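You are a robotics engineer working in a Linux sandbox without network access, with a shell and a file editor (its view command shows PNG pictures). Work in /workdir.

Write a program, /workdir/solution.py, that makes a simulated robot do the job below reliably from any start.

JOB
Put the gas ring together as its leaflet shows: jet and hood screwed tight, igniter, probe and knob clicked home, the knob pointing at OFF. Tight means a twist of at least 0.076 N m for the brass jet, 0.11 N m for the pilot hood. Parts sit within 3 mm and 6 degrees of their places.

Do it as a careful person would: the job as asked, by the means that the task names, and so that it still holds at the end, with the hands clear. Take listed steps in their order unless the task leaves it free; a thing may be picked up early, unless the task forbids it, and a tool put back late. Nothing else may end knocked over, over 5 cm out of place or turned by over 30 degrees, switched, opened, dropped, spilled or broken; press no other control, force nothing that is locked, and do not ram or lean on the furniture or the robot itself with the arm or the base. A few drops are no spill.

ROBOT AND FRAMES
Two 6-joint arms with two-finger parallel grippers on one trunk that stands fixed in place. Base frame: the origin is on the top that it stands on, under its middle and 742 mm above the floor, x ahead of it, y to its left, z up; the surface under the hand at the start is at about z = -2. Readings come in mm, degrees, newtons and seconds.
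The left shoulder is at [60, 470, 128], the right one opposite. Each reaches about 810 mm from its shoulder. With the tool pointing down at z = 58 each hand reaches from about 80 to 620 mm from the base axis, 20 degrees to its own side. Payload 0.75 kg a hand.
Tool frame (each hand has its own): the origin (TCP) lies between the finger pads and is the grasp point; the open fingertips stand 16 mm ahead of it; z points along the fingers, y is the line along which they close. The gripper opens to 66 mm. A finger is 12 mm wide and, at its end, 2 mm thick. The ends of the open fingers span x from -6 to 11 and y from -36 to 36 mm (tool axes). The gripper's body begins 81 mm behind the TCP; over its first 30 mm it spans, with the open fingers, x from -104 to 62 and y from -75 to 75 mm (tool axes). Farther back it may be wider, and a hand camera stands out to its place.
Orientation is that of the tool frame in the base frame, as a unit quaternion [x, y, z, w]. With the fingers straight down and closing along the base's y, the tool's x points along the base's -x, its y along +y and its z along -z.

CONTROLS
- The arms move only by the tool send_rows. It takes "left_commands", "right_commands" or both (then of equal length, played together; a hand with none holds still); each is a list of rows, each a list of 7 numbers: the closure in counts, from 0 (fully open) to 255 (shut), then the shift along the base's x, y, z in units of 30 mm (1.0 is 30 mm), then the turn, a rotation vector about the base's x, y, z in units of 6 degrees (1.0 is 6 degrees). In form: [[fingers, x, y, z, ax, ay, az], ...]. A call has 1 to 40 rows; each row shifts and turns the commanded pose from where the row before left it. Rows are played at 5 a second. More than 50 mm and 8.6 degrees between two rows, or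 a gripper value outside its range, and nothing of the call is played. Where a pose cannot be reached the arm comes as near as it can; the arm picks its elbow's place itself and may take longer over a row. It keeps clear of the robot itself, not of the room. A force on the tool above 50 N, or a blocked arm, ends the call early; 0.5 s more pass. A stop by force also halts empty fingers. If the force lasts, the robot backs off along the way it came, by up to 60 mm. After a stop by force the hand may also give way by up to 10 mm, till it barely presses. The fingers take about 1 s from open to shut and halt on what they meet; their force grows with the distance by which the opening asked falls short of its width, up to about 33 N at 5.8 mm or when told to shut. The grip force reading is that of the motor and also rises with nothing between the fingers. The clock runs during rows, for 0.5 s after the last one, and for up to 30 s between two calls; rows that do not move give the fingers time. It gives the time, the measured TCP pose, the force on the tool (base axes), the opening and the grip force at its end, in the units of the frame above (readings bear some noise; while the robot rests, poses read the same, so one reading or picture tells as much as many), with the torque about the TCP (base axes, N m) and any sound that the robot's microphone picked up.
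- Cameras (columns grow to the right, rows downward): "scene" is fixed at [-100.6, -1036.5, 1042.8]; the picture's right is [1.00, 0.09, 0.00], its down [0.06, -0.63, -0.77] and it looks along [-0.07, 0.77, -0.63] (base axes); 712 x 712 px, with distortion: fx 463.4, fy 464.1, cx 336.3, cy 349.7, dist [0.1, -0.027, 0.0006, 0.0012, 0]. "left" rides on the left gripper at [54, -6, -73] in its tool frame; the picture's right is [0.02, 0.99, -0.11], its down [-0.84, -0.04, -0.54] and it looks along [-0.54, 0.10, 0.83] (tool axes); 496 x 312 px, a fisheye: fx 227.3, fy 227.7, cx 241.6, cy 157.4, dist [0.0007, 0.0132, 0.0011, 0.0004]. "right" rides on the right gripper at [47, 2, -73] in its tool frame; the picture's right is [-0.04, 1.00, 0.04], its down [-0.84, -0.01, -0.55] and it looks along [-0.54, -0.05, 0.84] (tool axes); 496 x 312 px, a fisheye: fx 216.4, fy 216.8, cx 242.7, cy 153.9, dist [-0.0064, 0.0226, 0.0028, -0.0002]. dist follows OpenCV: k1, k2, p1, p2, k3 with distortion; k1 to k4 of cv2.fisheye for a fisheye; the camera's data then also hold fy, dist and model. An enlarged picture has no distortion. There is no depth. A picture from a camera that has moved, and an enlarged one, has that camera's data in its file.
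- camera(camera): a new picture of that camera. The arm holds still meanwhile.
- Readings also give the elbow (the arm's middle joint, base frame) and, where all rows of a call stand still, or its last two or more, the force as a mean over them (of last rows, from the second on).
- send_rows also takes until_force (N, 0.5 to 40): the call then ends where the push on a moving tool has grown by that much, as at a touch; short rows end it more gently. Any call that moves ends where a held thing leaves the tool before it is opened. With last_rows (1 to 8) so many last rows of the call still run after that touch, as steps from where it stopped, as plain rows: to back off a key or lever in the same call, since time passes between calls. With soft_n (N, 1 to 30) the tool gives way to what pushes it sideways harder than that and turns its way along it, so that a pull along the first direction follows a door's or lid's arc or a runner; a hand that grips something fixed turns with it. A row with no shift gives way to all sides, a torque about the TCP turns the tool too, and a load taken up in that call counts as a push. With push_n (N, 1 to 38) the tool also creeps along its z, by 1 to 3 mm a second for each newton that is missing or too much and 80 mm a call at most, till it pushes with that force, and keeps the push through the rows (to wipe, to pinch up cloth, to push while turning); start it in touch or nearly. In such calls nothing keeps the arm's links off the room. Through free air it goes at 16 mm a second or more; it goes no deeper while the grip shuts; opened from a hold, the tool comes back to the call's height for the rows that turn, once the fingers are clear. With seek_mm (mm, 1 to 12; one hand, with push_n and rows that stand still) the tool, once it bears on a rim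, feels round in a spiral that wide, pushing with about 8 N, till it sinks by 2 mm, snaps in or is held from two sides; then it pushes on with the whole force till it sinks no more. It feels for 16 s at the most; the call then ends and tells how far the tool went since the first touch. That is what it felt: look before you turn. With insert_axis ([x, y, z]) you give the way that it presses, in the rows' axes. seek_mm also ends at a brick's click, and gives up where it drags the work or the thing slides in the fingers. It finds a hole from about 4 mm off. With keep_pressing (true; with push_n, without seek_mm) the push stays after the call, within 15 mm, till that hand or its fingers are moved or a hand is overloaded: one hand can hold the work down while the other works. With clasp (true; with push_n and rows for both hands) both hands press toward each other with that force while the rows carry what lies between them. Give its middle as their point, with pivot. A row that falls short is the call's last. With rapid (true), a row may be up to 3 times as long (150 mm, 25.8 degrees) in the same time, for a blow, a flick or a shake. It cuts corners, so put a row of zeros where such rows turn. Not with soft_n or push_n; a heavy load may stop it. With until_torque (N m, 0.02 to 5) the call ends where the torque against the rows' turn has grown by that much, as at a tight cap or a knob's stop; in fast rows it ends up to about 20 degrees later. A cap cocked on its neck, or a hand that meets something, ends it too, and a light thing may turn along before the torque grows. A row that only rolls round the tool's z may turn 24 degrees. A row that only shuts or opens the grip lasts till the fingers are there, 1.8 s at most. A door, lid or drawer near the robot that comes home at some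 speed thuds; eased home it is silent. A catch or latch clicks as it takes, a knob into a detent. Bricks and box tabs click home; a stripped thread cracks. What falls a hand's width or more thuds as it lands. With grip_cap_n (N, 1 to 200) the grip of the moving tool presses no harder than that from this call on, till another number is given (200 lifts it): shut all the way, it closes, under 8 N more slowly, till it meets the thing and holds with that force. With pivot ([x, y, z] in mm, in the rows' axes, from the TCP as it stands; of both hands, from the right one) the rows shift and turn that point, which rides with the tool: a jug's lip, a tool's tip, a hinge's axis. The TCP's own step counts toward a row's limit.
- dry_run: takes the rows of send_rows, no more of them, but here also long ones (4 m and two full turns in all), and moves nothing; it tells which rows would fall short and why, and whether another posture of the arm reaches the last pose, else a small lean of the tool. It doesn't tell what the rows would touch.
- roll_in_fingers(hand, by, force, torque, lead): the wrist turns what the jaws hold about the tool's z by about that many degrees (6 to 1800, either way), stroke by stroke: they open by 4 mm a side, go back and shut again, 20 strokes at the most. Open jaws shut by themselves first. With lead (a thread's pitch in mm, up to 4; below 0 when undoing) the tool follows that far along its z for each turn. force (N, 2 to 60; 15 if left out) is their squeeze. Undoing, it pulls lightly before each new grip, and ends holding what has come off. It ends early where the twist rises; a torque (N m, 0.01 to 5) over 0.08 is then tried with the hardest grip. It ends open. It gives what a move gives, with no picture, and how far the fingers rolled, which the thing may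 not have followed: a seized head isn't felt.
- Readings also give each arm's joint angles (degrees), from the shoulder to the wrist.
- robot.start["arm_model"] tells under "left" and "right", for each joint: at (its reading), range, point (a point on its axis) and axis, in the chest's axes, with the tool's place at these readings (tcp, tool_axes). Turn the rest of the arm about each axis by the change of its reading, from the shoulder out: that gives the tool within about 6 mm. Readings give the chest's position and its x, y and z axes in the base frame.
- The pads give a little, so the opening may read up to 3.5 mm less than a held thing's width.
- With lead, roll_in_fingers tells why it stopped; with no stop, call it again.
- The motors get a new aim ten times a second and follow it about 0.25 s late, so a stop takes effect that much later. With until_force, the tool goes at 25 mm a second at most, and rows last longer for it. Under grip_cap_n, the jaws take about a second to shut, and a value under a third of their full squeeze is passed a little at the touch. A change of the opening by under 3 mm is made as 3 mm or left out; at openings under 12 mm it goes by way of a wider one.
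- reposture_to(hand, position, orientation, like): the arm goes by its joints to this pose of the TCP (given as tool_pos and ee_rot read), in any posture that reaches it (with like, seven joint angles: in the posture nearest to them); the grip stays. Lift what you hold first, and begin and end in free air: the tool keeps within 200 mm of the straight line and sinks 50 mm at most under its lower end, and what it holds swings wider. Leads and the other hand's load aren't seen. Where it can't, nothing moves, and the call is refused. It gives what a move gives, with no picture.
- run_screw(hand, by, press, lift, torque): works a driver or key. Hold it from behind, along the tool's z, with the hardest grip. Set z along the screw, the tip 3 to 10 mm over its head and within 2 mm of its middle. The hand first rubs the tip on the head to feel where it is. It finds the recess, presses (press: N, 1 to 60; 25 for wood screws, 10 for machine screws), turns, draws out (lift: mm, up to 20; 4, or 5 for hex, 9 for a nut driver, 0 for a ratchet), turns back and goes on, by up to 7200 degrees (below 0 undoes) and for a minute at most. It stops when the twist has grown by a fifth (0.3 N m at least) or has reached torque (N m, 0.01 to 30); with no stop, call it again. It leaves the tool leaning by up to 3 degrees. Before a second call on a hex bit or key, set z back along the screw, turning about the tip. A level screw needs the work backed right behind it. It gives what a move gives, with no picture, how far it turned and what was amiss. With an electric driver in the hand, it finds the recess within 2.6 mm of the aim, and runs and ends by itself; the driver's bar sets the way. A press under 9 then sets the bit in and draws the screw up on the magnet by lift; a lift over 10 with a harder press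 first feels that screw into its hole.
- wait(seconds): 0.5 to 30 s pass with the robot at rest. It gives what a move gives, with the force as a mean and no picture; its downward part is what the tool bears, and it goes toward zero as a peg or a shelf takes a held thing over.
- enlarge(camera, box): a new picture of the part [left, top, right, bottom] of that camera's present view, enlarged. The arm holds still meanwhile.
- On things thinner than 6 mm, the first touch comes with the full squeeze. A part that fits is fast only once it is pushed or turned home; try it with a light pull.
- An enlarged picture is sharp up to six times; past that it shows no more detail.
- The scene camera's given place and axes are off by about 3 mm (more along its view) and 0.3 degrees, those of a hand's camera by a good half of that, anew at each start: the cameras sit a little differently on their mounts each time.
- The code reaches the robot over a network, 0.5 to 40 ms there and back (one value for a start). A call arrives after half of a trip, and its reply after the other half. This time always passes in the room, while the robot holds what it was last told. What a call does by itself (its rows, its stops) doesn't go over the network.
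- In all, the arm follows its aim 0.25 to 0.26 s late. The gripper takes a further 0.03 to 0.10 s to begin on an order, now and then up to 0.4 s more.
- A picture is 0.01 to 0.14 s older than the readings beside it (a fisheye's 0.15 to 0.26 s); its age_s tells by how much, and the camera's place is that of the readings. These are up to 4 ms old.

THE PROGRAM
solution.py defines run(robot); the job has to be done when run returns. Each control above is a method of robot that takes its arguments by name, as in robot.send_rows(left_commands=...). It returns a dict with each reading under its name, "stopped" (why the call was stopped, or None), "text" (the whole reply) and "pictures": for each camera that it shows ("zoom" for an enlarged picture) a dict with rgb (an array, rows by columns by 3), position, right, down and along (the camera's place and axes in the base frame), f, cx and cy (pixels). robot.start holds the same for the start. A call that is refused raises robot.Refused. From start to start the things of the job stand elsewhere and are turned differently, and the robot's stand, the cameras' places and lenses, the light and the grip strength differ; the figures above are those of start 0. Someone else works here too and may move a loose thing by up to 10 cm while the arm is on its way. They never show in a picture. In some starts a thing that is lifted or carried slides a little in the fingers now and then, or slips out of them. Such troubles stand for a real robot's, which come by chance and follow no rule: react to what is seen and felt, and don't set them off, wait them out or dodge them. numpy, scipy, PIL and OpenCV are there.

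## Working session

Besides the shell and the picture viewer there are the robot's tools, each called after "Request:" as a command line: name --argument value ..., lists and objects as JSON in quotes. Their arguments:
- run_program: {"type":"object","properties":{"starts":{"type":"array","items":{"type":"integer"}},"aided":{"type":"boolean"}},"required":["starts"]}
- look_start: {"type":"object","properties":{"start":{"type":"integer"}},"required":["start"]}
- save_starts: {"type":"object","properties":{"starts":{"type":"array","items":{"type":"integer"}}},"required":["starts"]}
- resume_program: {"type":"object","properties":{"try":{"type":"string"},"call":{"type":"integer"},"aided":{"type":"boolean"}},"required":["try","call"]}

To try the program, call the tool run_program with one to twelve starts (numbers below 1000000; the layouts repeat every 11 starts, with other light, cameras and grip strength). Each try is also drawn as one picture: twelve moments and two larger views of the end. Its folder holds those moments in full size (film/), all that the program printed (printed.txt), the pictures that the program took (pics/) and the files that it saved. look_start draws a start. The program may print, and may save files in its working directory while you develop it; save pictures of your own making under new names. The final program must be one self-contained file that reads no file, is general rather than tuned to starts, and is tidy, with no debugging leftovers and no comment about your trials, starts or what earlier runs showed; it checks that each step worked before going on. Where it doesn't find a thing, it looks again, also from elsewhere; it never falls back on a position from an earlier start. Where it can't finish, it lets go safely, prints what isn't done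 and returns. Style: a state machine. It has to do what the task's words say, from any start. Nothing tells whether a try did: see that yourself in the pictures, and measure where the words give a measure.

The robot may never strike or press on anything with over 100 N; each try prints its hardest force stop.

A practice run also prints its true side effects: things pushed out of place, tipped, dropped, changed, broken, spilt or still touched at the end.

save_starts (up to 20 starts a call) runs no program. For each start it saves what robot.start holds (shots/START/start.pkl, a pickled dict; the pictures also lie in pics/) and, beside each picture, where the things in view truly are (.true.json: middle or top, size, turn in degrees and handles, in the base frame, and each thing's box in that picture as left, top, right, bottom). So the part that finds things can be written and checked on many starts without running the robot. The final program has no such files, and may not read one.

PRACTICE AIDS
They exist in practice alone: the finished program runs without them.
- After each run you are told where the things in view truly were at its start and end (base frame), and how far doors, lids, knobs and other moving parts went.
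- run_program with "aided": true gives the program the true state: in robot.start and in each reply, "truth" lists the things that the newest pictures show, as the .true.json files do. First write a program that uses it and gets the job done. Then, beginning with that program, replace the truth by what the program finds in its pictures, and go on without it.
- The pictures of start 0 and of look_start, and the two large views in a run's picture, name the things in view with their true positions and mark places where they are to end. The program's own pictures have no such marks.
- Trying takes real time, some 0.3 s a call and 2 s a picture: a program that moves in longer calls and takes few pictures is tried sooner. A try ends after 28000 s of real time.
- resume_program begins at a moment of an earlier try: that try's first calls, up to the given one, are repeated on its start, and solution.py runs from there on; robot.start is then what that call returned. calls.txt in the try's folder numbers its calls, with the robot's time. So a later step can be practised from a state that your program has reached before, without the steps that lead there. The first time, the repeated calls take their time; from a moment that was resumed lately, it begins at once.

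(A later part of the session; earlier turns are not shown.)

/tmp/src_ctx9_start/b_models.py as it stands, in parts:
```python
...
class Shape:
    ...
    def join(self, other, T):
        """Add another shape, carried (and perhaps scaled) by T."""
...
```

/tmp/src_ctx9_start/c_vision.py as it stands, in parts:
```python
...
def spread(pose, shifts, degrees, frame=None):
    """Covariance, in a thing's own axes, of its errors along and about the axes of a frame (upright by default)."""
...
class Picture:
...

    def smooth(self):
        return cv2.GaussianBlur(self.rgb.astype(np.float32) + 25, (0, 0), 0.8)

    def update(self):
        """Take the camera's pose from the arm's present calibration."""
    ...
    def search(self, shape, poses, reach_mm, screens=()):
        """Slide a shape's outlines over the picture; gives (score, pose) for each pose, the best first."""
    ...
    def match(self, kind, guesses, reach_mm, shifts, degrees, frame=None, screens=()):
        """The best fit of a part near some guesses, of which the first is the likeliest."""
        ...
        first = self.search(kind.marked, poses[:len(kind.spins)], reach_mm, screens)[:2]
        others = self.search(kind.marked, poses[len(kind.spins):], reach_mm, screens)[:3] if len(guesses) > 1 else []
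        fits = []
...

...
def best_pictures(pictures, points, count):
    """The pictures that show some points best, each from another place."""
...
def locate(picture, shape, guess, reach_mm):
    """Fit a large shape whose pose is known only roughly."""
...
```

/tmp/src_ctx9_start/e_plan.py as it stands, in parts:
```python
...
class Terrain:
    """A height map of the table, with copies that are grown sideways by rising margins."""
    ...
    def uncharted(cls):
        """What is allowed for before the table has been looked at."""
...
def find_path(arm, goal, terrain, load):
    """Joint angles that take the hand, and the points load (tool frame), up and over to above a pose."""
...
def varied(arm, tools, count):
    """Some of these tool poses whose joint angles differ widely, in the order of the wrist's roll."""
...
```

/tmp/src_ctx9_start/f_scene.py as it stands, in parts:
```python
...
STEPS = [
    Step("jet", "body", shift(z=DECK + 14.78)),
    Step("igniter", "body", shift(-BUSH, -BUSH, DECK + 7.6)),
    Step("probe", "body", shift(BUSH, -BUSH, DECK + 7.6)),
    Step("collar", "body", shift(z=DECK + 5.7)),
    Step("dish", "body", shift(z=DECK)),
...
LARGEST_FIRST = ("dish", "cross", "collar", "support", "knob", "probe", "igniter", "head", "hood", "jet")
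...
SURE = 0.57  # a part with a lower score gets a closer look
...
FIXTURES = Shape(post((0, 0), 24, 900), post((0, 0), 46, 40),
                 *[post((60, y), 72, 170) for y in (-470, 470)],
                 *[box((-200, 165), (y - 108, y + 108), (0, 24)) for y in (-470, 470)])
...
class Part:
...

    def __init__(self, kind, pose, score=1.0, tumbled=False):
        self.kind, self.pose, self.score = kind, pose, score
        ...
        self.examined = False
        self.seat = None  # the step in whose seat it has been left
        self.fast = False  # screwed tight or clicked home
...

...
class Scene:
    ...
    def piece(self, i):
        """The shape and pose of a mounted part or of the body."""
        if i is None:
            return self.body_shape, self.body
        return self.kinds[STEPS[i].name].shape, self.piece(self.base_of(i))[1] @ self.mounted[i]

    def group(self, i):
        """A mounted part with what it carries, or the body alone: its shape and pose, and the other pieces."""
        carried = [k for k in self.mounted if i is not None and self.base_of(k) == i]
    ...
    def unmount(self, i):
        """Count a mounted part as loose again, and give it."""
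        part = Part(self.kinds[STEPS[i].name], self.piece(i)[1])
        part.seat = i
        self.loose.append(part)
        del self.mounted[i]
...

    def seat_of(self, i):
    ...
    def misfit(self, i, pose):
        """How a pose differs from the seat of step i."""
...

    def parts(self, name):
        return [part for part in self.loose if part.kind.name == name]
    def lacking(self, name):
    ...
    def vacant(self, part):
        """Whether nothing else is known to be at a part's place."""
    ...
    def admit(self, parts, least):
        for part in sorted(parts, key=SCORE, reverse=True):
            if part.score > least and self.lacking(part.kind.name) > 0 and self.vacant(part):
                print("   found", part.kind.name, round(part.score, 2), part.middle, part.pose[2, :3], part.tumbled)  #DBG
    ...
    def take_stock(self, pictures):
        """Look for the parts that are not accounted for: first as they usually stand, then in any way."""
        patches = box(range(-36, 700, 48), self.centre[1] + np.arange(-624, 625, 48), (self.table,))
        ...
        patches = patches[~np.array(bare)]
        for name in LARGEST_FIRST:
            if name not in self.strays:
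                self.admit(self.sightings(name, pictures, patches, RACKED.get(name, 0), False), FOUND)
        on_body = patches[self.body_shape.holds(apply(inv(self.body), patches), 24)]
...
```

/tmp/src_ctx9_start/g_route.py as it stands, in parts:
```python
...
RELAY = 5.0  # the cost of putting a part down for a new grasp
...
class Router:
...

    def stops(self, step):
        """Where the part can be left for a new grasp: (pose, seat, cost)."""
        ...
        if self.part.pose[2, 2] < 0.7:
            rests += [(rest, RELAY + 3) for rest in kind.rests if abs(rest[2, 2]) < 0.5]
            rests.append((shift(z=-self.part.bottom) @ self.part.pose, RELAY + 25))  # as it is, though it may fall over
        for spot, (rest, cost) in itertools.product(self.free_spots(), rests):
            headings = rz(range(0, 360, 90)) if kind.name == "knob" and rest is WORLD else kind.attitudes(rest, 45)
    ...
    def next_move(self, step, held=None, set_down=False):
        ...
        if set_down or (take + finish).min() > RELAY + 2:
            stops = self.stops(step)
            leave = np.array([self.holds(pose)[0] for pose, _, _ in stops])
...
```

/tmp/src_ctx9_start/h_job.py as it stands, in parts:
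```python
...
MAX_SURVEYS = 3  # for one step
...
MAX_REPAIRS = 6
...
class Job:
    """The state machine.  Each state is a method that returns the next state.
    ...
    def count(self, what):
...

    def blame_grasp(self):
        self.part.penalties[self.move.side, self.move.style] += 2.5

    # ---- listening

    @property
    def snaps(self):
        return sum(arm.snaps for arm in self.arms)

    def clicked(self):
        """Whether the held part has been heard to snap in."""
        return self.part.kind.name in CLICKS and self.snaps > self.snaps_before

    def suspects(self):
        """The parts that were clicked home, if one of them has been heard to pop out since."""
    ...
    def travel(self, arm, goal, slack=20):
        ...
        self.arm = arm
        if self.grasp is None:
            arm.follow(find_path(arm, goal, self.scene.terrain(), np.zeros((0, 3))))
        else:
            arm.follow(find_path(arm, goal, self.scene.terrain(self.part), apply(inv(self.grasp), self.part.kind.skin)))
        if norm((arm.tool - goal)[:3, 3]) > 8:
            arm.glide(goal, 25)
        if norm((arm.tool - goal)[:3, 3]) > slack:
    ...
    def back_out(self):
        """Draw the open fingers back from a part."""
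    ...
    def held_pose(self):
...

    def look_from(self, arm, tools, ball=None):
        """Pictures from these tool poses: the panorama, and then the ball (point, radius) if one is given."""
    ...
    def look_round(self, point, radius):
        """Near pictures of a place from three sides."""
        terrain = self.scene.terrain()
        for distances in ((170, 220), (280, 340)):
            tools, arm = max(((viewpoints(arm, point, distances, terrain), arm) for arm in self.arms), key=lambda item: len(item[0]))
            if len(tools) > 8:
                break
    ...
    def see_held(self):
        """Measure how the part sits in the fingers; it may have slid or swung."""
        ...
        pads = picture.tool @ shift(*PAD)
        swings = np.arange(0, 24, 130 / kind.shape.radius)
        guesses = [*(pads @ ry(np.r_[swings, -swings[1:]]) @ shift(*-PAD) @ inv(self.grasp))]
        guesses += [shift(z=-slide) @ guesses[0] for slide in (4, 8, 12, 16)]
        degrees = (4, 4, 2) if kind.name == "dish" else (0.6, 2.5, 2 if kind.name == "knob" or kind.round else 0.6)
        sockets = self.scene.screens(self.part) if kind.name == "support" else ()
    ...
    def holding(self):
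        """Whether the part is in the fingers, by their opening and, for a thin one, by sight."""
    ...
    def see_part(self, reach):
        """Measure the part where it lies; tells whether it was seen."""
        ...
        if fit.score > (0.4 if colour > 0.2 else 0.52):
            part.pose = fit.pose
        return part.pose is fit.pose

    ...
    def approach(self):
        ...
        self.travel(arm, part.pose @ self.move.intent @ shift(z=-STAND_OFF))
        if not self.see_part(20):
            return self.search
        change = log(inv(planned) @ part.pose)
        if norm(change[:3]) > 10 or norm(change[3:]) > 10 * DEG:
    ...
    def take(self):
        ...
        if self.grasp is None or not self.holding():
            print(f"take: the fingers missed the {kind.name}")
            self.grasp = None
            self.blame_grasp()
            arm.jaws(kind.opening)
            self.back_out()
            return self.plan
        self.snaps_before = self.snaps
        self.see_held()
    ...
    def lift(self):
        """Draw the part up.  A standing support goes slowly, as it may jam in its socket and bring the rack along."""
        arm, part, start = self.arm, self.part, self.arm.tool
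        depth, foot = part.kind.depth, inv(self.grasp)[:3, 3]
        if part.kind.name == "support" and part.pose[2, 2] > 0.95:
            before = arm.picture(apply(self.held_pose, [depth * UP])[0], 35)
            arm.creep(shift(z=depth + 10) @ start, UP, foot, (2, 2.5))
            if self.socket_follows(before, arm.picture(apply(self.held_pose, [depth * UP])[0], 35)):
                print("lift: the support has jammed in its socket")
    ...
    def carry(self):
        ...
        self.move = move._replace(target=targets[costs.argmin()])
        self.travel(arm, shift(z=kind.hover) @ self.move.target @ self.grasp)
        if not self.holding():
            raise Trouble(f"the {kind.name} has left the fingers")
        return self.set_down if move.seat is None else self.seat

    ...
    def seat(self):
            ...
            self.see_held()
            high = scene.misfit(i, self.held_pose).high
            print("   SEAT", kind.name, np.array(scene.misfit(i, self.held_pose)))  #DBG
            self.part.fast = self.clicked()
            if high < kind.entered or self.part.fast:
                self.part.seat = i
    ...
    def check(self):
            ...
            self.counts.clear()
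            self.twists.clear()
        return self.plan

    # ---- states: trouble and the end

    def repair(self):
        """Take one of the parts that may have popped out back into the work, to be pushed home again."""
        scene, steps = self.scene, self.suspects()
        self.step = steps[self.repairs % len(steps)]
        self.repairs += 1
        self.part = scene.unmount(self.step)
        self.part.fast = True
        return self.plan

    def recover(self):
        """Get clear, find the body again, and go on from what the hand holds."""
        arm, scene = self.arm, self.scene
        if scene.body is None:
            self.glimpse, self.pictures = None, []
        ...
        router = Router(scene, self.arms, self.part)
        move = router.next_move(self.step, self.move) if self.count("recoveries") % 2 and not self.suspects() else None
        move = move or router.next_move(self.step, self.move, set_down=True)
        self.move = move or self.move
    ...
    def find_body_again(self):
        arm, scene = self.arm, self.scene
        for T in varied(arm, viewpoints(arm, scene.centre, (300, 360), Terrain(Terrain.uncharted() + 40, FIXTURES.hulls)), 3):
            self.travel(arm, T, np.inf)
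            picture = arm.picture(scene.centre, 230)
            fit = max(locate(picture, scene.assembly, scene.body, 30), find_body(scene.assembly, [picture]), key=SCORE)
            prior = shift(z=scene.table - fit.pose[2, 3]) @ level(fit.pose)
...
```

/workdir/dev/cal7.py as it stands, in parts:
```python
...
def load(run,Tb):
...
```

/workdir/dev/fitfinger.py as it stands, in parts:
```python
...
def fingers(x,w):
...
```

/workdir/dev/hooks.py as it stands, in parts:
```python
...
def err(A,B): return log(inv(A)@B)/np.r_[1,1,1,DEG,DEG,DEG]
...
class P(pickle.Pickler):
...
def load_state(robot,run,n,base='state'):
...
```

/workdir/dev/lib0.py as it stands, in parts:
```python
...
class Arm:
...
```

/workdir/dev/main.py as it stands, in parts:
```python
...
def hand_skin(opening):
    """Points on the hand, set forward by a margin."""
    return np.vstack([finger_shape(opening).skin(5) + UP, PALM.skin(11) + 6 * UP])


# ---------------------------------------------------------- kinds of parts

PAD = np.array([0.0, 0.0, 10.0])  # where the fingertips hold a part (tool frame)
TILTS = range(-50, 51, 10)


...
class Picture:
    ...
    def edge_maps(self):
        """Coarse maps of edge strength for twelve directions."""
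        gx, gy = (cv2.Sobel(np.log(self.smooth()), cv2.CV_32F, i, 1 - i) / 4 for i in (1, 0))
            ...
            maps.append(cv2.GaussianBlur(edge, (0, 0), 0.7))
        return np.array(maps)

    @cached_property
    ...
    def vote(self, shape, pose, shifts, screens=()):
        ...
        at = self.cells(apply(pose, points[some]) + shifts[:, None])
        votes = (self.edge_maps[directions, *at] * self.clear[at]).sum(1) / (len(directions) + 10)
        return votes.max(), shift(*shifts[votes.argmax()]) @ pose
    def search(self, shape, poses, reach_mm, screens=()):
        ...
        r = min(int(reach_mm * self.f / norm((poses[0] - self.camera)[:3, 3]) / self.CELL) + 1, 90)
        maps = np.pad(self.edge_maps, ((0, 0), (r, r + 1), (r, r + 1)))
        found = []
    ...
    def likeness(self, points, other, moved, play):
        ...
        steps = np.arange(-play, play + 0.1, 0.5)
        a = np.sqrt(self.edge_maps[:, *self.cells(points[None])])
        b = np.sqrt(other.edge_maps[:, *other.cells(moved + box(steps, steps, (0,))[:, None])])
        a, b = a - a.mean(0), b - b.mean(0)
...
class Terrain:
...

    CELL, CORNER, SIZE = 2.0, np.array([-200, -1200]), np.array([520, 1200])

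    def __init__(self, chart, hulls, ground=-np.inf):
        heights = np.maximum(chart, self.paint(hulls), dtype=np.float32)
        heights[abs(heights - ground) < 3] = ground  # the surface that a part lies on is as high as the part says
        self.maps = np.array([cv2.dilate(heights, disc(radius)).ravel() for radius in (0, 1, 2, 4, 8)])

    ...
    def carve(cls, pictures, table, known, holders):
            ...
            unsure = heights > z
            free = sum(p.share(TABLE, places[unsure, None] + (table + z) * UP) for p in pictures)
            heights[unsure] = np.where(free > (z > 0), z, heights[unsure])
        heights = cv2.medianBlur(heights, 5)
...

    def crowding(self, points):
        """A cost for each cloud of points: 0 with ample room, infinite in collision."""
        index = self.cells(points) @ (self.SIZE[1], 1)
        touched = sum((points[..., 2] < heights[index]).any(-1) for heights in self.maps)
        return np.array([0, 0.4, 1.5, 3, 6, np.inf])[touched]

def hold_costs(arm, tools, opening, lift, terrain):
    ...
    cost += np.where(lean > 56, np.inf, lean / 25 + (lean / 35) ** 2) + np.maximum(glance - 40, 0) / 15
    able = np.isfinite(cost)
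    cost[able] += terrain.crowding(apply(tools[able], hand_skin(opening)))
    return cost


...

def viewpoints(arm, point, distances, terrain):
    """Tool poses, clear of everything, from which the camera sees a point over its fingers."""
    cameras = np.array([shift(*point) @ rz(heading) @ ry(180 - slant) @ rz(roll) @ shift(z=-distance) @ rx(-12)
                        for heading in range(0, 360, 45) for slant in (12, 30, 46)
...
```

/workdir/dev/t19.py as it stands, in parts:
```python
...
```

```bash
cd /workdir && cat tools/ed.py && cat > /tmp/e1.py <<'E'
import sys; sys.path.insert(0,'/workdir/tools')
from ed import *
sub('src/c_vision.py',
"others = self.search(kind.marked, poses[len(kind.spins):], reach_mm, screens)[:3] if len(guesses) > 1 else []",
"others = self.search(kind.marked, poses[len(kind.spins):], reach_mm, screens)[:3 + len(guesses) // 5] if len(guesses) > 1 else []")
sub('src/h_job.py',
'''        swings = np.arange(0, 24, 130 / kind.shape.radius)
        guesses = [*(pads @ ry(np.r_[swings, -swings[1:]]) @ shift(*-PAD) @ inv(self.grasp))]
        guesses += [shift(z=-slide) @ guesses[0] for slide in (4, 8, 12, 16)]
''','''        angles = np.arange(0, 36 if kind.name in RACKED else 24, 130 / kind.shape.radius)
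        guesses = [swing @ shift(z=-slide) @ picture.tool @ inv(self.grasp)
                   for slide in np.arange(0, self.leeway, 4) for swing in pads @ ry(np.r_[angles, -angles[1:]]) @ inv(pads)]
''',
'''    def look_from(self''','''    @property
    def leeway(self):
        """How far the held part may slide down without leaving the fingers."""
        top = apply(self.held_pose, self.part.kind.shape.corners)[:, 2].max()
        return np.clip(top + 6 - apply(self.arm.tool, [PAD])[0, 2], 6, 38)

    def look_from(self''')
E
python3 /tmp/e1.py && python3 tools/build.py && cat > dev/t31.py <<'E'
# see_held for supports from wrong priors
import sys,types; sys.path.insert(0,'/workdir/dev')
from hooks import *
import io,contextlib
D=pickle.load(open('runs/sup2.pkl','rb'));rng=np.random.default_rng(int(sys.argv[1]));part=int(sys.argv[1])
def held(d,g):
    p=d['p'];job=Job.__new__(Job);sc=Scene.__new__(Scene);sc.__dict__.update(body=d['body'],mounted=d['mounted'],holders=d['holders'],loose=[],scale=d['scale'],kinds=kinds_of(d['scale']),body_shape=body_shape().scaled(d['scale']));sc.rebuild()
    job.scene=sc;job.part=Part(sc.kinds['support'],WORLD);job.grasp=g
    job.arm=types.SimpleNamespace(picture=lambda *a:p,tool=p.tool,width=9)
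    s=io.StringIO()
    with contextlib.redirect_stdout(s): job.see_held()
    return float(s.getvalue().split()[1]),job.grasp
last=None;R=[];t=time.time()
for k,d in enumerate(D):
    first=d['state']=='seat' and last!='seat';last=d['state']
    if not first or int(d['run'][-2:])%2!=part%2: continue
    d['p'].rgb=cv2.imdecode(d['p'].rgb,1)
    s0,g0=held(d,d['grasp']);e0=err(inv(d['grasp']),inv(g0));out=[]
    for _ in range(2):
        sl,sw=rng.uniform(0,28),rng.uniform(-15,15)
        g=shift(z=-sl)@g0@shift(*PAD)@ry(sw)@shift(*-PAD)
        s,g1=held(d,g);e=err(inv(g0),inv(g1));out+=[s,e[0],e[2],e[4]];R.append(abs(e[0]))
    print(d['run'][-2:],d['n'],s0,e0[[0,2,4]],np.array(out));d['p']=None
print(np.percentile(R,[50,75,90,100]),(time.time()-t)/len(R)/1.5)
E
(python3 dev/t31.py 0 > /tmp/o0 & python3 dev/t31.py 1 > /tmp/o1; wait); cat /tmp/o0 /tmp/o1 | sed -e 's/  */ /g'
```

```text
def sub(p,*pairs):
    p='/workdir/'+p;s=open(p).read()
    for a,b in zip(pairs[::2],pairs[1::2]):
        assert s.count(a)==1,(s.count(a),a)
        s=s.replace(a,b)
    open(p,'w').write(s)
def between(p,a,b,new):
    p='/workdir/'+p;s=open(p).read();i=s.index(a);j=s.index(b,i+1) if b else len(s)
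    open(p,'w').write(s[:i]+new+s[j:])
2239 lines
40 1308 0.74 [-1.1 -0.05 -0.34] [ 0.74 -0. -0.03 0.09 0.74 -0.05 -0.03 -0.01]
40 1403 0.72 [-0.68 -0.5 0.01] [ 0.73 -0.23 -0.3 0.65 0.74 -0.23 -0.3 0.69]
40 1470 0.73 [-1.18 0. -0.06] [ 0.73 -0.27 -0.37 0.66 0.73 0.05 0.06 -0.05]
40 1535 0.74 [-0.73 -0.43 0.58] [ 0.75 -0.03 -0.04 0.01 0.75 -0.05 -0.05 0.01]
40 1606 0.72 [ 22.95 -21.98 -15.09] [ 0.72 -0.06 -0.04 0. 0.72 -0.03 -0. 0.01]
40 1686 0.73 [-0.16 0.29 -0.56] [ 0.74 -0. 0.02 -0.07 0.73 0.03 0.02 0. ]
42 1170 0.74 [ 0.66 0.33 -0.22] [ 0.74 0.01 0.01 0.01 0.74 -0. -0.01 0.01]
42 1236 0.74 [-0.39 -0.64 -0.49] [ 0.74 0.02 0.02 -0. 0.74 0.01 0.02 -0. ]
42 1302 0.74 [-2.67 -1.2 0.64] [ 0.74 -0.06 -0.06 0.05 0.74 -0.08 -0.07 0.04]
42 1364 0.75 [ 0.35 -0.19 -0.11] [ 0.76 -0.01 -0.01 -0. 0.76 -0.03 -0.03 -0. ]
42 1434 0.74 [ 0.09 0.01 -0.12] [ 0.74 0.09 0.05 -0.06 0.74 0.12 0.07 -0.07]
42 1517 0.74 [-0.84 -0.35 0.29] [ 0.74 -0.04 -0.03 -0. 0.74 -0.02 -0.01 -0. ]
44 1254 0.73 [-2.31 -0.94 0.58] [ 0.74 -0. -0. 0. 0.74 -0.05 -0.04 -0.01]
44 1328 0.72 [-2.48 -1.16 0.45] [ 0.73 -0.25 -0.31 0.84 0.73 -0.23 -0.29 0.84]
44 1399 0.74 [-0.64 -0.18 -1.1 ] [0.74 0.01 0. 0.01 0.74 0.05 0.04 0.01]
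44 1470 0.74 [-2.54 -1.45 1.03] [ 0.74 -0.03 -0.03 0. 0.74 -0.04 -0.03 0.01]
44 1543 0.74 [-0.08 0.12 0.13] [ 0.74 -0.05 -0.03 0.03 0.74 0. 0.01 -0. ]
44 1625 0.69 [-0.33 0.31 -0.67] [ 0.69 0.01 0. -0.01 0.69 0. -0. 0. ]
46 1167 0.79 [-5.6 -2.89 2.03] [ 0.79 -0.02 -0.03 -0. 0.79 0.03 0.04 -0. ]
46 1231 0.72 [-3.33 -1.36 0.56] [ 0.73 -0.03 -0.02 -0.02 0.73 -0.04 -0.03 -0.01]
46 1307 0.78 [-1.5 -0.7 0.42] [ 0.78 -0.05 -0.05 0. 0.78 -0.06 -0.06 0. ]
46 1374 0.7 [-3.01 -1.93 0.71] [ 0.69 0.15 0.22 -0.54 0.7 -0. -0.01 -0. ]
46 1445 0.8 [-1.94 -1.01 0.61] [ 0.8 0.02 0.02 -0. 0.8 -0.01 -0.01 0. ]
46 1528 0.78 [-2.09 -1.01 0.67] [ 0.78 -0.06 -0.06 0.01 0.79 0.01 0.01 0. ]
48 1296 0.75 [-1.76 -0.6 0.46] [ 0.75 -0.35 -0.44 0.69 0.75 -0.37 -0.46 0.69]
48 1371 0.73 [-0.22 -0.1 0.45] [ 0.74 0.02 0.02 -0.02 0.74 0.01 0.01 -0.02]
48 1440 0.68 [-0.1 0.29 0.37] [ 0.68 0.01 -0. -0. 0.68 0.02 0.02 -0.01]
48 1510 0.74 [-2.75 -0.9 0.49] [ 0.76 -0.25 -0.37 0.65 0.76 -0.31 -0.42 0.63]
48 1596 0.75 [ 1.28 -0.79 -1.36] [ 0.75 0.02 0.03 -0.02 0.76 0. -0. -0.01]
[0.03 0.06 0.24 0.37] 1.8858937340221187
43 1208 0.71 [-0.06 -0.24 0.46] [ 0.72 -0.29 -0.39 0.59 0.71 -0.34 -0.42 0.62]
43 1275 0.77 [-1.89 -1.01 0.62] [ 0.77 -0.01 -0.01 0. 0.77 -0.02 -0.02 0. ]
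43 1348 0.73 [ 2.06 -2.41 -4.26] [ 0.73 0.06 0.04 0. 0.74 -0. 0. 0.01]
43 1413 0.78 [-0.09 -0.11 0.33] [ 0.78 -0.02 -0.02 0. 0.78 -0.04 -0.03 0.01]
43 1485 0.7 [-0.02 0.07 0.04] [ 0.71 -0.24 -0.09 0.17 0.71 -0.36 -0.16 0.24]
43 1606 0.75 [-1.87 -0.74 0.56] [ 0.76 -0.1 -0.09 -0.01 0.76 -0.06 -0.05 -0. ]
45 1222 0.72 [-2.45 -1.22 1.32] [ 0.72 -0.02 -0.03 0.03 0.72 -0.02 -0.02 0.01]
45 1293 0.76 [-2.93 -1.48 1.73] [ 0.76 -0.02 -0.04 -0. 0.76 0.01 0.08 0.01]
45 1358 0.72 [ 0.09 0.43 -0.16] [ 0.73 -0.13 -1. -0.32 0.72 0.01 -0. 0.03]
45 1425 0.79 [-1.13 -0.61 0.29] [ 0.79 -0. -0. 0. 0.79 -0.01 -0.01 -0. ]
45 1496 0.73 [ 0.43 0.44 -0.27] [ 0.73 -0.28 -0.16 0.19 0.74 0.32 0.16 -0.22]
47 1145 0.74 [ 0.45 0.45 -0.55] [ 0.74 -0. -0.01 -0.01 0.74 0.03 0.02 -0. ]
47 1211 0.68 [-1.18 -0.56 0.51] [ 0.68 -0. -0. 0. 0.68 -0. -0.01 -0. ]
47 1281 0.78 [-0.08 -0.1 0.04] [ 0.78 0.02 0.01 0. 0.78 -0.04 -0.03 0.01]
47 1349 0.63 [-0.63 -0.42 0.01] [ 0.64 0.01 0.02 0. 0.64 0. -0. -0.01]
47 1418 0.74 [-1.44 -0.77 0.46] [ 0.74 -0.02 -0.02 0. 0.74 -0.03 -0.03 0. ]
47 1484 0.77 [ 3.18 -2.93 -3.97] [ 0.77 0.04 0.03 -0. 0.76 -0. -0. -0. ]
47 1590 0.76 [-0.07 -0.09 0.08] [ 0.76 0.01 0.01 0. 0.76 -0. 0. 0. ]
49 1211 0.76 [-1.14 -1.53 -3.34] [ 0.77 -0. 0.02 0.01 0.76 -0.01 0.02 0.02]
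49 1283 0.73 [-2.95 -1.38 0.4 ] [ 0.73 -0.01 -0.01 -0.01 0.73 -0.03 -0.04 -0. ]
49 1364 0.77 [-0.17 -0.15 0.01] [ 0.77 0.02 0.04 0. 0.77 -0.04 -0.05 0.01]
49 1433 0.69 [0.04 0.08 0.27] [ 0.69 -0.02 -0.02 0. 0.69 -0.02 -0.02 0. ]
49 1509 0.76 [ 0.67 0.31 -0.31] [ 0.76 -0.01 -0.02 0. 0.76 -0.01 -0.01 0. ]
49 1579 0.69 [-3.65 -2.41 1.48] [ 0.69 -0.03 -0.03 0. 0.69 -0.03 -0.04 0. ]
49 1656 0.79 [-0.48 -0.26 0.18] [ 0.79 -0.01 -0.01 0. 0.79 -0.05 -0.06 0. ]
51 1295 0.72 [-1.32 -0.31 0.5 ] [ 0.72 0.01 0.01 -0.01 0.72 0. 0. 0. ]
51 1363 0.75 [ 0.84 -0.55 -0.7 ] [ 0.75 0.01 0.01 -0. 0.76 -0.02 -0.01 -0.01]
51 1434 0.74 [-1.09 -0.23 0.17] [ 0.75 -0.09 -0.04 -0.03 0.75 -0.07 -0.04 -0.03]
51 1502 0.74 [ 1.28 -0.52 -1.16] [ 0.74 -0.01 -0. 0. 0.74 -0.02 -0.01 0. ]
51 1580 0.75 [-0.51 -0.09 0.28] [ 0.76 0.03 0.02 -0.01 0.76 0.03 0.02 -0.01]
51 1661 0.72 [-1.47 -0.64 0.37] [ 0.73 -0.07 -0.08 -0.03 0.72 -0.07 -0.08 -0.03]
[0.02 0.04 0.13 0.36] 1.9718228463203678
```

```bash
cd /workdir && cat > dev/t32.py <<'E'
# see_held again on the last picture of take and seat
import sys,types; sys.path.insert(0,'/workdir/dev')
from hooks import *
import io,contextlib,collections
T=collections.defaultdict(list)
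for run in sys.argv[1:]:
    S=states_of(run)
    for n,state,job,p in pics_of(run):
        if state in('take','seat') and n in S:
            j,_=load_state(None,run,n)
            if j.grasp is None: continue
            g=j.grasp;j.arm=types.SimpleNamespace(picture=lambda *a:p,tool=p.tool,width=9);s=io.StringIO();t=time.time()
            with contextlib.redirect_stdout(s): j.see_held()
            T[j.part.kind.name].append(time.time()-t);e=err(inv(g),inv(j.grasp))
            if abs(e).max()>1.5: print(run[-2:],n,state,j.part.kind.name,s.getvalue().split()[1],e)
print({k:(len(v),round(np.mean(v),1)) for k,v in T.items()})
E
(python3 dev/t32.py 038_start4{0,2,4,6,8} > /tmp/o0 & python3 dev/t32.py 038_start4{1,3,5,7,9} 038_start51 > /tmp/o1; wait); cat /tmp/o0 /tmp/o1 | sed -e 's/  */ /g; s/np.float64//g'
```

```text
40 1585 take support 0.74 [-1.58 0.13 -0.88 0.06 0.65 0.04]
40 1639 seat support 0.55 [ 28.4 -0.39 -22.19 -0.02 -16.16 0.21]
42 1281 take support 0.71 [-2.97 0.5 -1.3 0.32 0.78 -0.09]
42 1533 seat support 0.62 [-3.09 0.02 1.3 0.03 3.23 0.08]
44 1281 seat support 0.63 [ 4.6 -0.41 -1.72 -0.39 -4.56 0.02]
46 1145 take support 0.76 [-5.82 0.54 -3. 0.4 2.14 -0.15]
46 1186 seat support 0.74 [ 2.17 -0.35 1.19 -0.24 -0.73 -0.02]
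48 1575 take support 0.77 [ 1.86 -0.16 -0.5 -0.14 -1.49 -0.11]
{'jet': (26, (0.1)), 'igniter': (14, (0.5)), 'probe': (14, (0.5)), 'collar': (10, (0.2)), 'dish': (10, (0.6)), 'cross': (10, (0.8)), 'head': (41, (0.2)), 'hood': (28, (0.1)), 'support': (58, (1.8)), 'knob': (11, (2.0))}
41 601 take dish 0.8 [-1.73 -0.45 7.56 2.4 6.19 0. ]
43 1228 seat support 0.68 [-2.85 0.04 0.8 0.14 2.41 0.54]
43 1364 seat support 0.66 [ 4.63 -0.24 -0.9 -0.22 -3.95 0.3 ]
43 1538 take support 0.69 [-1.82 0.38 -0.66 0.23 0.4 -0.03]
43 1697 seat knob 0.67 [ 0.24 0.27 -0.92 -1.79 0.72 9.58]
47 1368 seat support 0.58 [ 2.22 0.86 1.07 0.47 -0.62 0.23]
47 1459 take support 0.72 [ 4.54 -0.25 -2.04 -0.18 -4.91 0.14]
49 1185 take support 0.73 [-0.95 0.04 -1.09 0.03 -3.29 0.3 ]
{'jet': (36, (0.1)), 'igniter': (14, (0.5)), 'probe': (14, (0.5)), 'collar': (12, (0.2)), 'dish': (12, (0.6)), 'cross': (12, (0.9)), 'head': (49, (0.2)), 'hood': (29, (0.1)), 'support': (63, (1.8)), 'knob': (11, (1.8))}
```

```bash
cd /workdir && cat > tools/st2.py <<'E'
import sys,re,glob,collections,numpy as np
np.set_printoptions(precision=1,suppress=True,linewidth=200)
D=collections.defaultdict(list)
for g in sys.argv[1:]:
  for f in sorted(glob.glob(f'/workdir/runs/{g}/log.txt')):
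    for l in open(f):
        m=re.search(r'(SEAT|CHECK) (\w+) \[([^\]]*)\]',l)
        if m: D[m[1],m[2]].append([float(x) for x in m[3].split()])
for k in sorted(D):
    v=np.sort(D[k],0);print(*k,len(v),'aside',v[-3:,0],'high',v[:2,1],v[-3:,1],'tilt',v[-3:,2],'turn',v[[0,-1],3])
E
python3 tools/st2.py '036_start3?' '038_start*' | sed -e 's/  */ /g'
```

```text
CHECK collar 20 aside [0.8 0.8 0.8] high [0.1 0.1] [0.4 0.5 0.5] tilt [0.1 0.2 0.2] turn [-0.1 0.3]
CHECK cross 20 aside [0.6 0.7 0.7] high [-1. -0.6] [0. 0. 0.3] tilt [0.3 0.4 0.4] turn [-1.8 1.6]
CHECK dish 20 aside [1.1 1.1 1.2] high [-0.7 -0.7] [0.5 0.7 0.9] tilt [0.4 0.6 0.6] turn [0. 0.]
CHECK head 79 aside [1.2 1.2 1.2] high [-0.8 -0.8] [0.3 0.4 0.9] tilt [0.5 0.6 0.6] turn [0. 0.]
CHECK hood 19 aside [0.5 0.5 0.6] high [-0.2 -0.2] [0.9 1. 1.2] tilt [0.7 0.8 0.8] turn [0. 0.]
CHECK igniter 20 aside [0.2 0.3 1.3] high [0.6 0.8] [1.6 1.6 1.6] tilt [0.6 0.6 1.6] turn [0. 0.]
CHECK jet 20 aside [0.7 0.7 0.8] high [-1.4 -1.3] [-0.7 -0.4 -0.3] tilt [0.9 0.9 0.9] turn [0. 0.]
CHECK knob 18 aside [0.5 0.6 0.9] high [-0.2 -0.1] [0.8 1. 1.5] tilt [0.2 0.2 0.4] turn [-0.7 0.9]
CHECK probe 20 aside [0.4 0.4 0.4] high [-0.1 0.1] [1.9 2.2 2.5] tilt [2.6 2.9 7.4] turn [0. 0.]
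CHECK support 74 aside [1.7 1.7 3.2] high [-1.7 -1. ] [6.5 6.6 6.9] tilt [3.8 3.8 3.8] turn [-1.3 1. ]
SEAT collar 21 aside [0.8 1.1 1.6] high [-0.1 0.1] [0.8 0.8 9.7] tilt [0.4 0.4 0.8] turn [-0.2 0.3]
SEAT cross 20 aside [0.7 0.9 1. ] high [-0.6 -0.5] [0.4 0.4 0.5] tilt [0.4 0.4 0.5] turn [-0.2 0.3]
SEAT dish 20 aside [1.4 1.6 4.2] high [-1.6 -1.3] [1.1 1.6 1.9] tilt [0.7 1. 4.8] turn [0. 0.]
SEAT head 79 aside [2. 2. 2.1] high [-0.8 -0.8] [0.3 0.3 0.6] tilt [0.8 1.1 1.2] turn [0. 0.]
SEAT hood 19 aside [1. 1.1 1.5] high [1.7 2.2] [3.6 3.6 3.7] tilt [0.5 0.6 0.7] turn [0. 0.]
SEAT igniter 20 aside [1.4 1.5 2.6] high [0.5 0.6] [1.9 1.9 2. ] tilt [1.1 1.4 1.6] turn [0. 0.]
SEAT jet 20 aside [0.6 0.7 1.5] high [2.6 2.7] [4.2 4.4 4.5] tilt [1.3 1.4 1.4] turn [0. 0.]
SEAT knob 18 aside [0.9 1.1 2.4] high [-0.1 0.7] [2. 2.1 6.8] tilt [ 0.4 3. 11.6] turn [-5.7 0.4]
SEAT probe 25 aside [1. 1. 2.] high [0.2 0.2] [6.2 6.3 6.3] tilt [4.7 7.4 9.2] turn [0. 0.]
SEAT support 110 aside [7.2 7.6 7.7] high [-9.1 -1.6] [ 8.6 18.1 18.5] tilt [5.2 6. 9. ] turn [-0.8 1.1]
```

```bash
cd /workdir && cat > /tmp/e2.py <<'E'
import sys; sys.path.insert(0,'/workdir/tools')
from ed import *
sub('src/c_vision.py',
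'''        """Coarse maps of edge strength for twelve directions."""''','''        """Coarse maps of edge strength, from 0 to 255, for twelve directions."""''',
"        return np.array(maps)\n","        return np.round(255 * np.array(maps)).astype(np.uint8)\n",
"* self.clear[at]).sum(1) / (len(directions) + 10)","* self.clear[at]).sum(1) / 255 / (len(directions) + 10)",
"maps = np.pad(self.edge_maps, (","maps = np.pad(self.edge_maps / np.float32(255), (",
"np.sqrt(self.edge_maps[:, *self.cells(points[None])])","np.sqrt(self.edge_maps[:, *self.cells(points[None])] / 255)",
"np.sqrt(other.edge_maps[:, *other.cells(moved + box(steps, steps, (0,))[:, None])])","np.sqrt(other.edge_maps[:, *other.cells(moved + box(steps, steps, (0,))[:, None])] / 255)",
)
sub('src/b_models.py',
'''    return np.vstack([finger_shape(opening).skin(5) + UP, PALM.skin(11) + 6 * UP])
''','''    return np.vstack([finger_shape(opening).skin(5) + UP, PALM.skin(11) + 6 * UP])


@cache
def palm_sweep(way):
    """Points round the space that the palm goes through as the hand comes in by that far."""
    return Shape(*[np.vstack([hull + 6 * UP, hull - way * UP]) for hull in PALM.hulls]).skin(13)
''')
sub('src/e_plan.py',
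'''    CELL, CORNER, SIZE = 2.0, np.array([-200, -1200]), np.array([520, 1200])
''','''    CELL, CORNER, SIZE = 2.0, np.array([-200, -1200]), np.array([520, 1200])
    MARGINS = (0, 1, 2, 4, 8)  # cells
''',
"for radius in (0, 1, 2, 4, 8)])","for radius in self.MARGINS])",
'''            free = sum(p.share(TABLE, places[unsure, None] + (table + z) * UP) for p in pictures)
''','''            free = np.hstack([sum(picture.share(TABLE, points) for picture in pictures)
                              for points in np.array_split(places[unsure, None] + (table + z) * UP, 40)])
''',
'''    def crowding(self, points):
        """A cost for each cloud of points: 0 with ample room, infinite in collision."""
        index = self.cells(points) @ (self.SIZE[1], 1)
        touched = sum((points[..., 2] < heights[index]).any(-1) for heights in self.maps)
''','''    def crowding(self, points, headroom=0.0):
        """A cost for each cloud of points: 0 with ample room, infinite in collision.

        The margins below the points are headroom times those beside them.
        """
        index = self.cells(points) @ (self.SIZE[1], 1)
        touched = sum((points[..., 2] - heights[index]).min(-1) < headroom * margin * self.CELL
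                      for heights, margin in zip(self.maps, self.MARGINS))
''',
'''    able = np.isfinite(cost)
    cost[able] += terrain.crowding(apply(tools[able], hand_skin(opening)))
    return cost
''','''    for points, headroom in ((hand_skin(opening), 0), (palm_sweep(STAND_OFF), 1.5)):
        able = np.isfinite(cost)
        cost[able] += np.hstack([terrain.crowding(apply(some, points), headroom) for some in np.array_split(tools[able], able.sum() // 40 + 1)])
    return cost
''',
'''def viewpoints(arm, point, distances, terrain):
    """Tool poses, clear of everything, from which the camera sees a point over its fingers."""''',
'''def viewpoints(arm, point, distances, terrain, over_deg=12):
    """Tool poses, clear of everything, from which the camera sees a point that far over its fingers."""''',
"@ rx(-12)","@ rx(-over_deg)")
E
python3 /tmp/e2.py && python3 tools/build.py && sed -i "s/'knob','support')/'knob')/" dev/t33.py && python3 dev/t33.py && python3 -c "
import sys; sys.path.insert(0,'dev')
from main import *
print(len(hand_skin(44)),len(finger_shape(44).skin(5)),len(palm_sweep(42)))"
cat > dev/t34.py <<'E'
# plan again from recorded states and compare
import sys,glob; sys.path.insert(0,'/workdir/dev')
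from hooks import *
import io,contextlib
for run in sys.argv[1:]:
    L=open(f'runs/{run}/log.txt').read().split('\n');t=time.time()
    for i,l in enumerate(L):
        if l.startswith('PLAN'):
            n=int(L[i+1].split()[2]);job,_=load_state(None,run,n);upgrade(job);old=job.move
            new=Router(job.scene,job.arms,job.part).next_move(job.step)
            f=lambda m:'None' if m is None else '%s%.1f>%s%s/%d'%('LR'[m.side],m.cost,m.seat,'FT'[m.final],angle_deg((job.part.pose@m.intent)[:3,2],-UP))
            if new is None or new.cost>old.cost+3.5 or (new.side,new.seat,new.final)!=(old.side,old.seat,old.final): print(run[-2:],n,job.part.kind.name,f(old),f(new))
    print(run,round(time.time()-t))
E
(python3 dev/t34.py 038_start4{0,2,4,6,8} 036_start39 > /tmp/o0 & python3 dev/t34.py 038_start4{1,3,5,7,9} > /tmp/o1; wait); cat /tmp/o0 /tmp/o1
```

```text
2252 lines
import 91 91 0
load 159 159 1
88 (496, 496, 3) (496, 496, 3)
['dish 0.76', 'cross 0.59', 'collar 0.67', 'support 0.68', 'support 0.65', 'support 0.64', 'support 0.63', 'knob 0.79', 'probe 0.74', 'igniter 0.68', 'head 0.64', 'head 0.63', 'head 0.59', 'head 0.59', 'hood 0.62', 'jet 0.66']
stock 241 229 104
chart 284 230 127
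7.304071e+07
6.412707491041244
jet 284 180 127
6.154377122748276
knob 284 192 127
1756 992 745
038_start40 4
038_start42 3
038_start44 3
038_start46 3
038_start48 4
036_start39 3
41 927 head R30.8>NoneF/40 L40.5>NoneF/50
41 940 head R32.0>NoneF/50 L40.3>NoneF/50
41 988 head R10.6>7T/39 R17.4>7T/39
41 1016 head R11.3>7T/47 R15.9>7T/37
41 1060 head R13.8>7T/47 R17.4>7T/37
41 1089 head R14.8>7T/38 R19.2>7T/38
41 1150 head R16.3>7T/47 R19.9>7T/37
038_start41 14
038_start43 4
45 1455 support L11.8>14T/38 R18.7>14T/51
038_start45 3
038_start47 3
49 1693 knob L3.8>15T/19 R5.2>15T/20
038_start49 3
```

```bash
cd /workdir && cat > /tmp/t.py <<'E'
import sys; sys.path.insert(0,'/workdir/dev')
from hooks import *
job,_=load_state(None,'038_start45',1455);m=job.move;t=job.scene.terrain(job.part)
for T in (job.part.pose@m.intent,m.target@m.intent):
    S=palm_sweep(42);P=apply(T,S);idx=t.cells(P)@(t.SIZE[1],1)
    for k in range(5):
        c=P[:,2]-t.maps[k][idx];print(k,round(c.min()),S[c.argmin()],P[c.argmin()])
E
python3 /tmp/t.py; python3 dev/t19.py 038_start45 1455 1464 left | sed -e 's/  */ /g'| cut -c1-120
```

```text
0 41 [-105.23   10.    -86.  ] [329.32 -34.28  57.38]
1 41 [-105.23   10.    -86.  ] [329.32 -34.28  57.38]
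2 33 [-118.   10.  -86.] [319.33 -34.13  49.42]
3 33 [-118.   10.  -86.] [319.33 -34.13  49.42]
4 33 [-118.   26.  -86.] [319.42 -50.12  49.01]
0 -759 [-118.   -26.  -166.6] [ 18.47   9.49 132.85]
1 -759 [-118.   -26.  -166.6] [ 18.47   9.49 132.85]
2 -759 [-118.   -26.  -166.6] [ 18.47   9.49 132.85]
3 -768 [-118.   -26.  -154.2] [ 23.34  15.8  123.35]
4 -778 [-118.   -26.  -141.8] [ 28.22  22.1  113.85]
1456 send_rows 38 1409.6 [440.6 -16.4 165.7] [-7.9 16.6 -4.7] [-0.22 -0.02 -0.14] 26.2 []
1457 send_rows 4 1410.9 [440.1 -23.2 91.8] [ 1.8 -4.1 3. ] [0.19 0.14 0.15] 26.2 []
1458 wait 0 1411.9 [440.1 -23.2 91.7] [ 1.8 -2.5 3.1] [0.17 0.16 0.19] 26.2 []
1460 send_rows 2 1413.0 [443.6 -25.3 88.3] [-6.5 13.1 -0.3] [0.19 0.18 0.17] 26.2 []
1461 wait 0 1414.0 [443.7 -25.4 88.4] [-6.5 13.2 0.5] [0.16 0.17 0.19] 26.2 []
1463 send_rows 1 1414.8 [450.3 -25.6 80.1] [-7.7 13.9 -0.5] [0.21 0.01 0.18] 26.2 []
1464 send_rows 1 1415.6 [455.3 -25.1 75. ] [-7.9 13.7 -1.2] [0.19 0.04 0.22] 26.2 []
```

```bash
cd /workdir && cat > /tmp/e3.py <<'E'
import sys; sys.path.insert(0,'/workdir/tools')
from ed import *
sub('src/e_plan.py',
'''    for points, headroom in ((hand_skin(opening), 0), (palm_sweep(STAND_OFF), 1.5)):
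        able = np.isfinite(cost)
        cost[able] += np.hstack([terrain.crowding(apply(some, points), headroom) for some in np.array_split(tools[able], able.sum() // 40 + 1)])
''','''    for points, headroom, most in ((hand_skin(opening), 0, np.inf), (palm_sweep(STAND_OFF), 1.5, 15)):
        able = np.isfinite(cost)
        batches = np.array_split(tools[able], able.sum() // 40 + 1)
        cost[able] += np.minimum(np.hstack([terrain.crowding(apply(batch, points), headroom) for batch in batches]), most)
''')
sub('src/b_models.py',"np.vstack([hull + 6 * UP, hull - way * UP]) for hull in PALM.hulls]).skin(13)","np.vstack([hull, hull - way * UP]) for hull in PALM.hulls]).skin(13) + 6 * UP")
sub('src/c_vision.py',
'''    def smooth(self):''','''    def blank(self, shape, pose):
        """Treat a held thing like the fingers, as hiding what lies behind it."""
        self.fingers = Shape(*self.fingers.hulls).join(shape, inv(self.tool) @ pose)

    def smooth(self):''')
sub('src/g_route.py',
'''            rests += [(rest, RELAY + 3) for rest in kind.rests if abs(rest[2, 2]) < 0.5]
            rests.append''','''            rests += [(rest, RELAY + 3) for rest in kind.rests if abs(rest[2, 2]) < 0.5]
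        if self.part.pose[2, 2] < 0.7 or forced and not rests:
            rests.append''',
"def stops(self, step):","def stops(self, step, forced):","self.stops(step)","self.stops(step, set_down)")
sub('src/f_scene.py',
'''        if i is None:
            self.body = level(pose)
''','''        if i is None:
            for part in self.loose:
                if part.seat is not None:
                    part.pose = level(pose) @ inv(self.body) @ part.pose
            self.body = level(pose)
''',
'''    def parts(self, name):''','''    def sight_seat(self, i, pictures):
        """How well some pictures, each set right by the body, show a part in the seat of step i: (score, pose)."""
        kind, seat = self.kinds[STEPS[i].name], inv(self.body) @ self.seat_of(i)
        pieces = [self.piece(k) for k in [None, *self.mounted] if k != i]
        weights, scores, errors = [12], [0.5], [np.zeros(6)]  # what is hidden stays in doubt
        for picture in best_pictures(pictures, apply(self.body @ seat, kind.shape.corners), 3):
            start = picture.search(self.assembly, [self.body], 8)[0][1]
            body = picture.fit(self.assembly, self.body, spread(self.body, (8, 8, 0.3), (0.05, 0.05, 0.4)), start, (), 9).pose
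            screens = [(shape, body @ inv(self.body) @ pose) for shape, pose in pieces]
            fit = picture.match(kind, [body @ seat], 4, (0.8, 0.8, 2), (2, 2, 2), screens=screens)
            weights.append(fit.samples)
            scores.append(fit.score)
            errors.append(log(inv(body @ seat) @ fit.pose))
        print("   sight", i, np.array(scores[1:]), weights[1:], np.average(errors, 0, weights) / np.r_[1, 1, 1, DEG, DEG, DEG])  #DBG
        return np.average(scores, 0, weights), self.body @ seat @ exp(np.average(errors, 0, weights))

    def parts(self, name):''',
'''        for name in LARGEST_FIRST:
            if name not in self.strays:
''','''        for i in self.todo:
            if STEPS[i].name in self.strays and self.lacking(STEPS[i].name) > 0:
                score, pose = self.sight_seat(i, pictures)
                self.admit([Part(self.kinds[STEPS[i].name], pose, score, seat=i)], SURE)
        for name in LARGEST_FIRST:
            if name not in self.strays:
''',
'''        """Look for the parts that are not accounted for: first as they usually stand, then in any way."""''',
'''        """Look for the parts that are not accounted for: in their seats, as they usually stand, and then in any way."""''',
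"def __init__(self, kind, pose, score=1.0, tumbled=False):","def __init__(self, kind, pose, score=1.0, tumbled=False, seat=None):",
"        self.seat = None  # the step","        self.seat = seat  # the step",
'''        part = Part(self.kinds[STEPS[i].name], self.piece(i)[1])
        part.seat = i
''','''        part = Part(self.kinds[STEPS[i].name], self.piece(i)[1], seat=i)
''',
"and self.vacant(part):","and (part.seat is not None or self.vacant(part)):",
)
sub('src/h_job.py',
'''        if self.grasp is None:
            arm.follow(find_path(arm, goal, self.scene.terrain(), np.zeros((0, 3))))
        else:
            arm.follow(find_path(arm, goal, self.scene.terrain(self.part), apply(inv(self.grasp), self.part.kind.skin)))
''','''        if self.grasp is None:
            arm.follow(find_path(arm, goal, self.scene.terrain(), np.zeros((0, 3))))
        else:
            load = apply(inv(arm.tool) @ shift(z=-self.allowance) @ self.held_pose, self.part.kind.skin)
            arm.follow(find_path(arm, goal, self.scene.terrain(self.part), load))
''',
'''    def look_from(self''','''    @property
    def allowance(self):
        """The extra height at which a long part is carried, in case it slides."""
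        return 0.7 * self.leeway * (self.part.kind.name in RACKED)

    def look_from(self''',
'''        for distances in ((170, 220), (280, 340)):
            tools, arm = max(((viewpoints(arm, point, distances, terrain), arm) for arm in self.arms), key=lambda item: len(item[0]))
''','''        for distances, over in (((170, 220), 12), ((280, 340), 12)) if radius < 100 else (((260, 300), 22), ((300, 400), 16)):
            tools, arm = max(((viewpoints(arm, point, distances, terrain, over), arm) for arm in self.arms), key=lambda item: len(item[0]))
''',
'''        if not self.see_part(20):
            return self.search
''','''        if not self.see_part(20):
            return self.recover if part.seat is not None and self.count("absences") % 2 else self.search
''',
'''            print(f"take: the fingers missed the {kind.name}")
            self.grasp = None
            self.blame_grasp()
            arm.jaws(kind.opening)
            self.back_out()
            return self.plan
''','''            bumped = left > 12 and arm.force[2] > TOUCH
            print("take: the hand has met something" if bumped else f"take: the fingers missed the {kind.name}")
            self.grasp = None
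            self.blame_grasp(1 + bumped)
            arm.jaws(kind.opening)
            self.back_out()
            if bumped and self.counts["surveys"] < MAX_SURVEYS:
                return self.survey
            return self.plan if left >= 3 or self.count("misses") % 2 else self.search
''',
'''    def blame_grasp(self):
        self.part.penalties[self.move.side, self.move.style] += 2.5
''','''    def blame_grasp(self, weight=1):
        self.part.penalties[self.move.side, self.move.style] += 2.5 * weight
''',
'''        arm, part, start = self.arm, self.part, self.arm.tool
        depth, foot = part.kind.depth, inv(self.grasp)[:3, 3]
        if part.kind.name == "support" and part.pose[2, 2] > 0.95:
            before = arm.picture(apply(self.held_pose, [depth * UP])[0], 35)
            arm.creep(shift(z=depth + 10) @ start, UP, foot, (2, 2.5))
''','''        arm, part, start, low = self.arm, self.part, self.arm.tool, self.held_pose[2, 3]
        depth, foot = part.kind.depth, inv(self.grasp)[:3, 3]
        if part.kind.name == "support" and part.pose[2, 2] > 0.95:
            before = arm.picture(apply(self.held_pose, [depth * UP])[0], 35)
            arm.creep(shift(z=depth + 10) @ start, UP, foot, (2, 2.5))
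            if not self.holding() or self.see_held() and self.held_pose[2, 3] < low + depth - 5:
                print("lift: the support has slid back into its socket")
                arm.creep(shift(z=low - self.held_pose[2, 3]) @ arm.tool if self.holding() else arm.tool, -UP, foot, (2, 3.5), 0.3)
                return self.release
''',
'''        self.travel(arm, shift(z=kind.hover) @ self.move.target @ self.grasp)
        if not self.holding():
            raise Trouble(f"the {kind.name} has left the fingers")
''','''        extra = self.allowance
        while extra > 0 and np.isinf(arm.strain(shift(z=kind.hover + extra) @ self.move.target @ self.grasp)):
            extra = max(extra - 5, 0)
        self.travel(arm, shift(z=kind.hover + extra) @ self.move.target @ self.grasp)
        if not self.holding():
            raise Trouble(f"the {kind.name} has left the fingers")
        if extra:
            self.see_held()
            arm.glide(shift(z=kind.hover) @ self.move.target @ self.grasp)
''',
'''            high = scene.misfit(i, self.held_pose).high
''','''            misfit = scene.misfit(i, self.held_pose)
''',
"            if high < kind.entered or self.part.fast:","            if misfit.high < kind.entered and misfit.aside < 10 and misfit.tilt_deg < 15 or self.part.fast:",
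'''            self.twists.clear()
        return self.plan
''','''            self.twists.clear()
            if part.kind.name == "support" and (part.score < 0.6 or misfit.high > 3) or not scene.todo:
                return self.inspect
        return self.plan

    def inspect(self):
        """See from three sides that the heads and supports, which only rest in their seats, are all there and down."""
        scene = self.scene
        pictures = self.look_round(scene.body[:3, 3] + 75 * UP, 125)
        for i in [i for i in scene.mounted if STEPS[i].name in ("head", "support")]:
            score, pose = scene.sight_seat(i, pictures)
            if (score < 0.36 or scene.misfit(i, pose).high > 4) and self.repairs < MAX_REPAIRS:
                print(f"inspect: a {STEPS[i].name} is not in its seat")
                self.repairs += 1
                self.step, self.part = i, scene.unmount(i)
                break
        return self.plan
''',
'''            part.pose = fit.pose
        return part.pose is fit.pose''','''            part.pose, part.score = fit.pose, fit.score
        return part.pose is fit.pose''',
'''        move = router.next_move(self.step, self.move) if self.count("recoveries") % 2 and not self.suspects() else None
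''','''        again = self.count("recoveries") % (4 if self.part.kind.name == "support" else 2) and not self.suspects()
        move = router.next_move(self.step, self.move) if again else None
''',
'''        for T in varied(arm, viewpoints(arm, scene.centre, (300, 360), Terrain(Terrain.uncharted() + 40, FIXTURES.hulls)), 3):
            self.travel(arm, T, np.inf)
            picture = arm.picture(scene.centre, 230)
''','''        for T in varied(arm, viewpoints(arm, scene.centre, (300, 360), Terrain(Terrain.uncharted() + 40, FIXTURES.hulls), 24), 4):
            self.travel(arm, T, np.inf)
            picture = arm.picture(scene.centre, 230)
            if self.grasp is not None:
                picture.blank(self.part.kind.shape, self.held_pose)
''',
"locate(picture, scene.assembly, scene.body, 30)","locate(picture, scene.assembly, scene.body, 110)",
)
E
python3 /tmp/e3.py && python3 tools/build.py
```

```text
2317 lines
```

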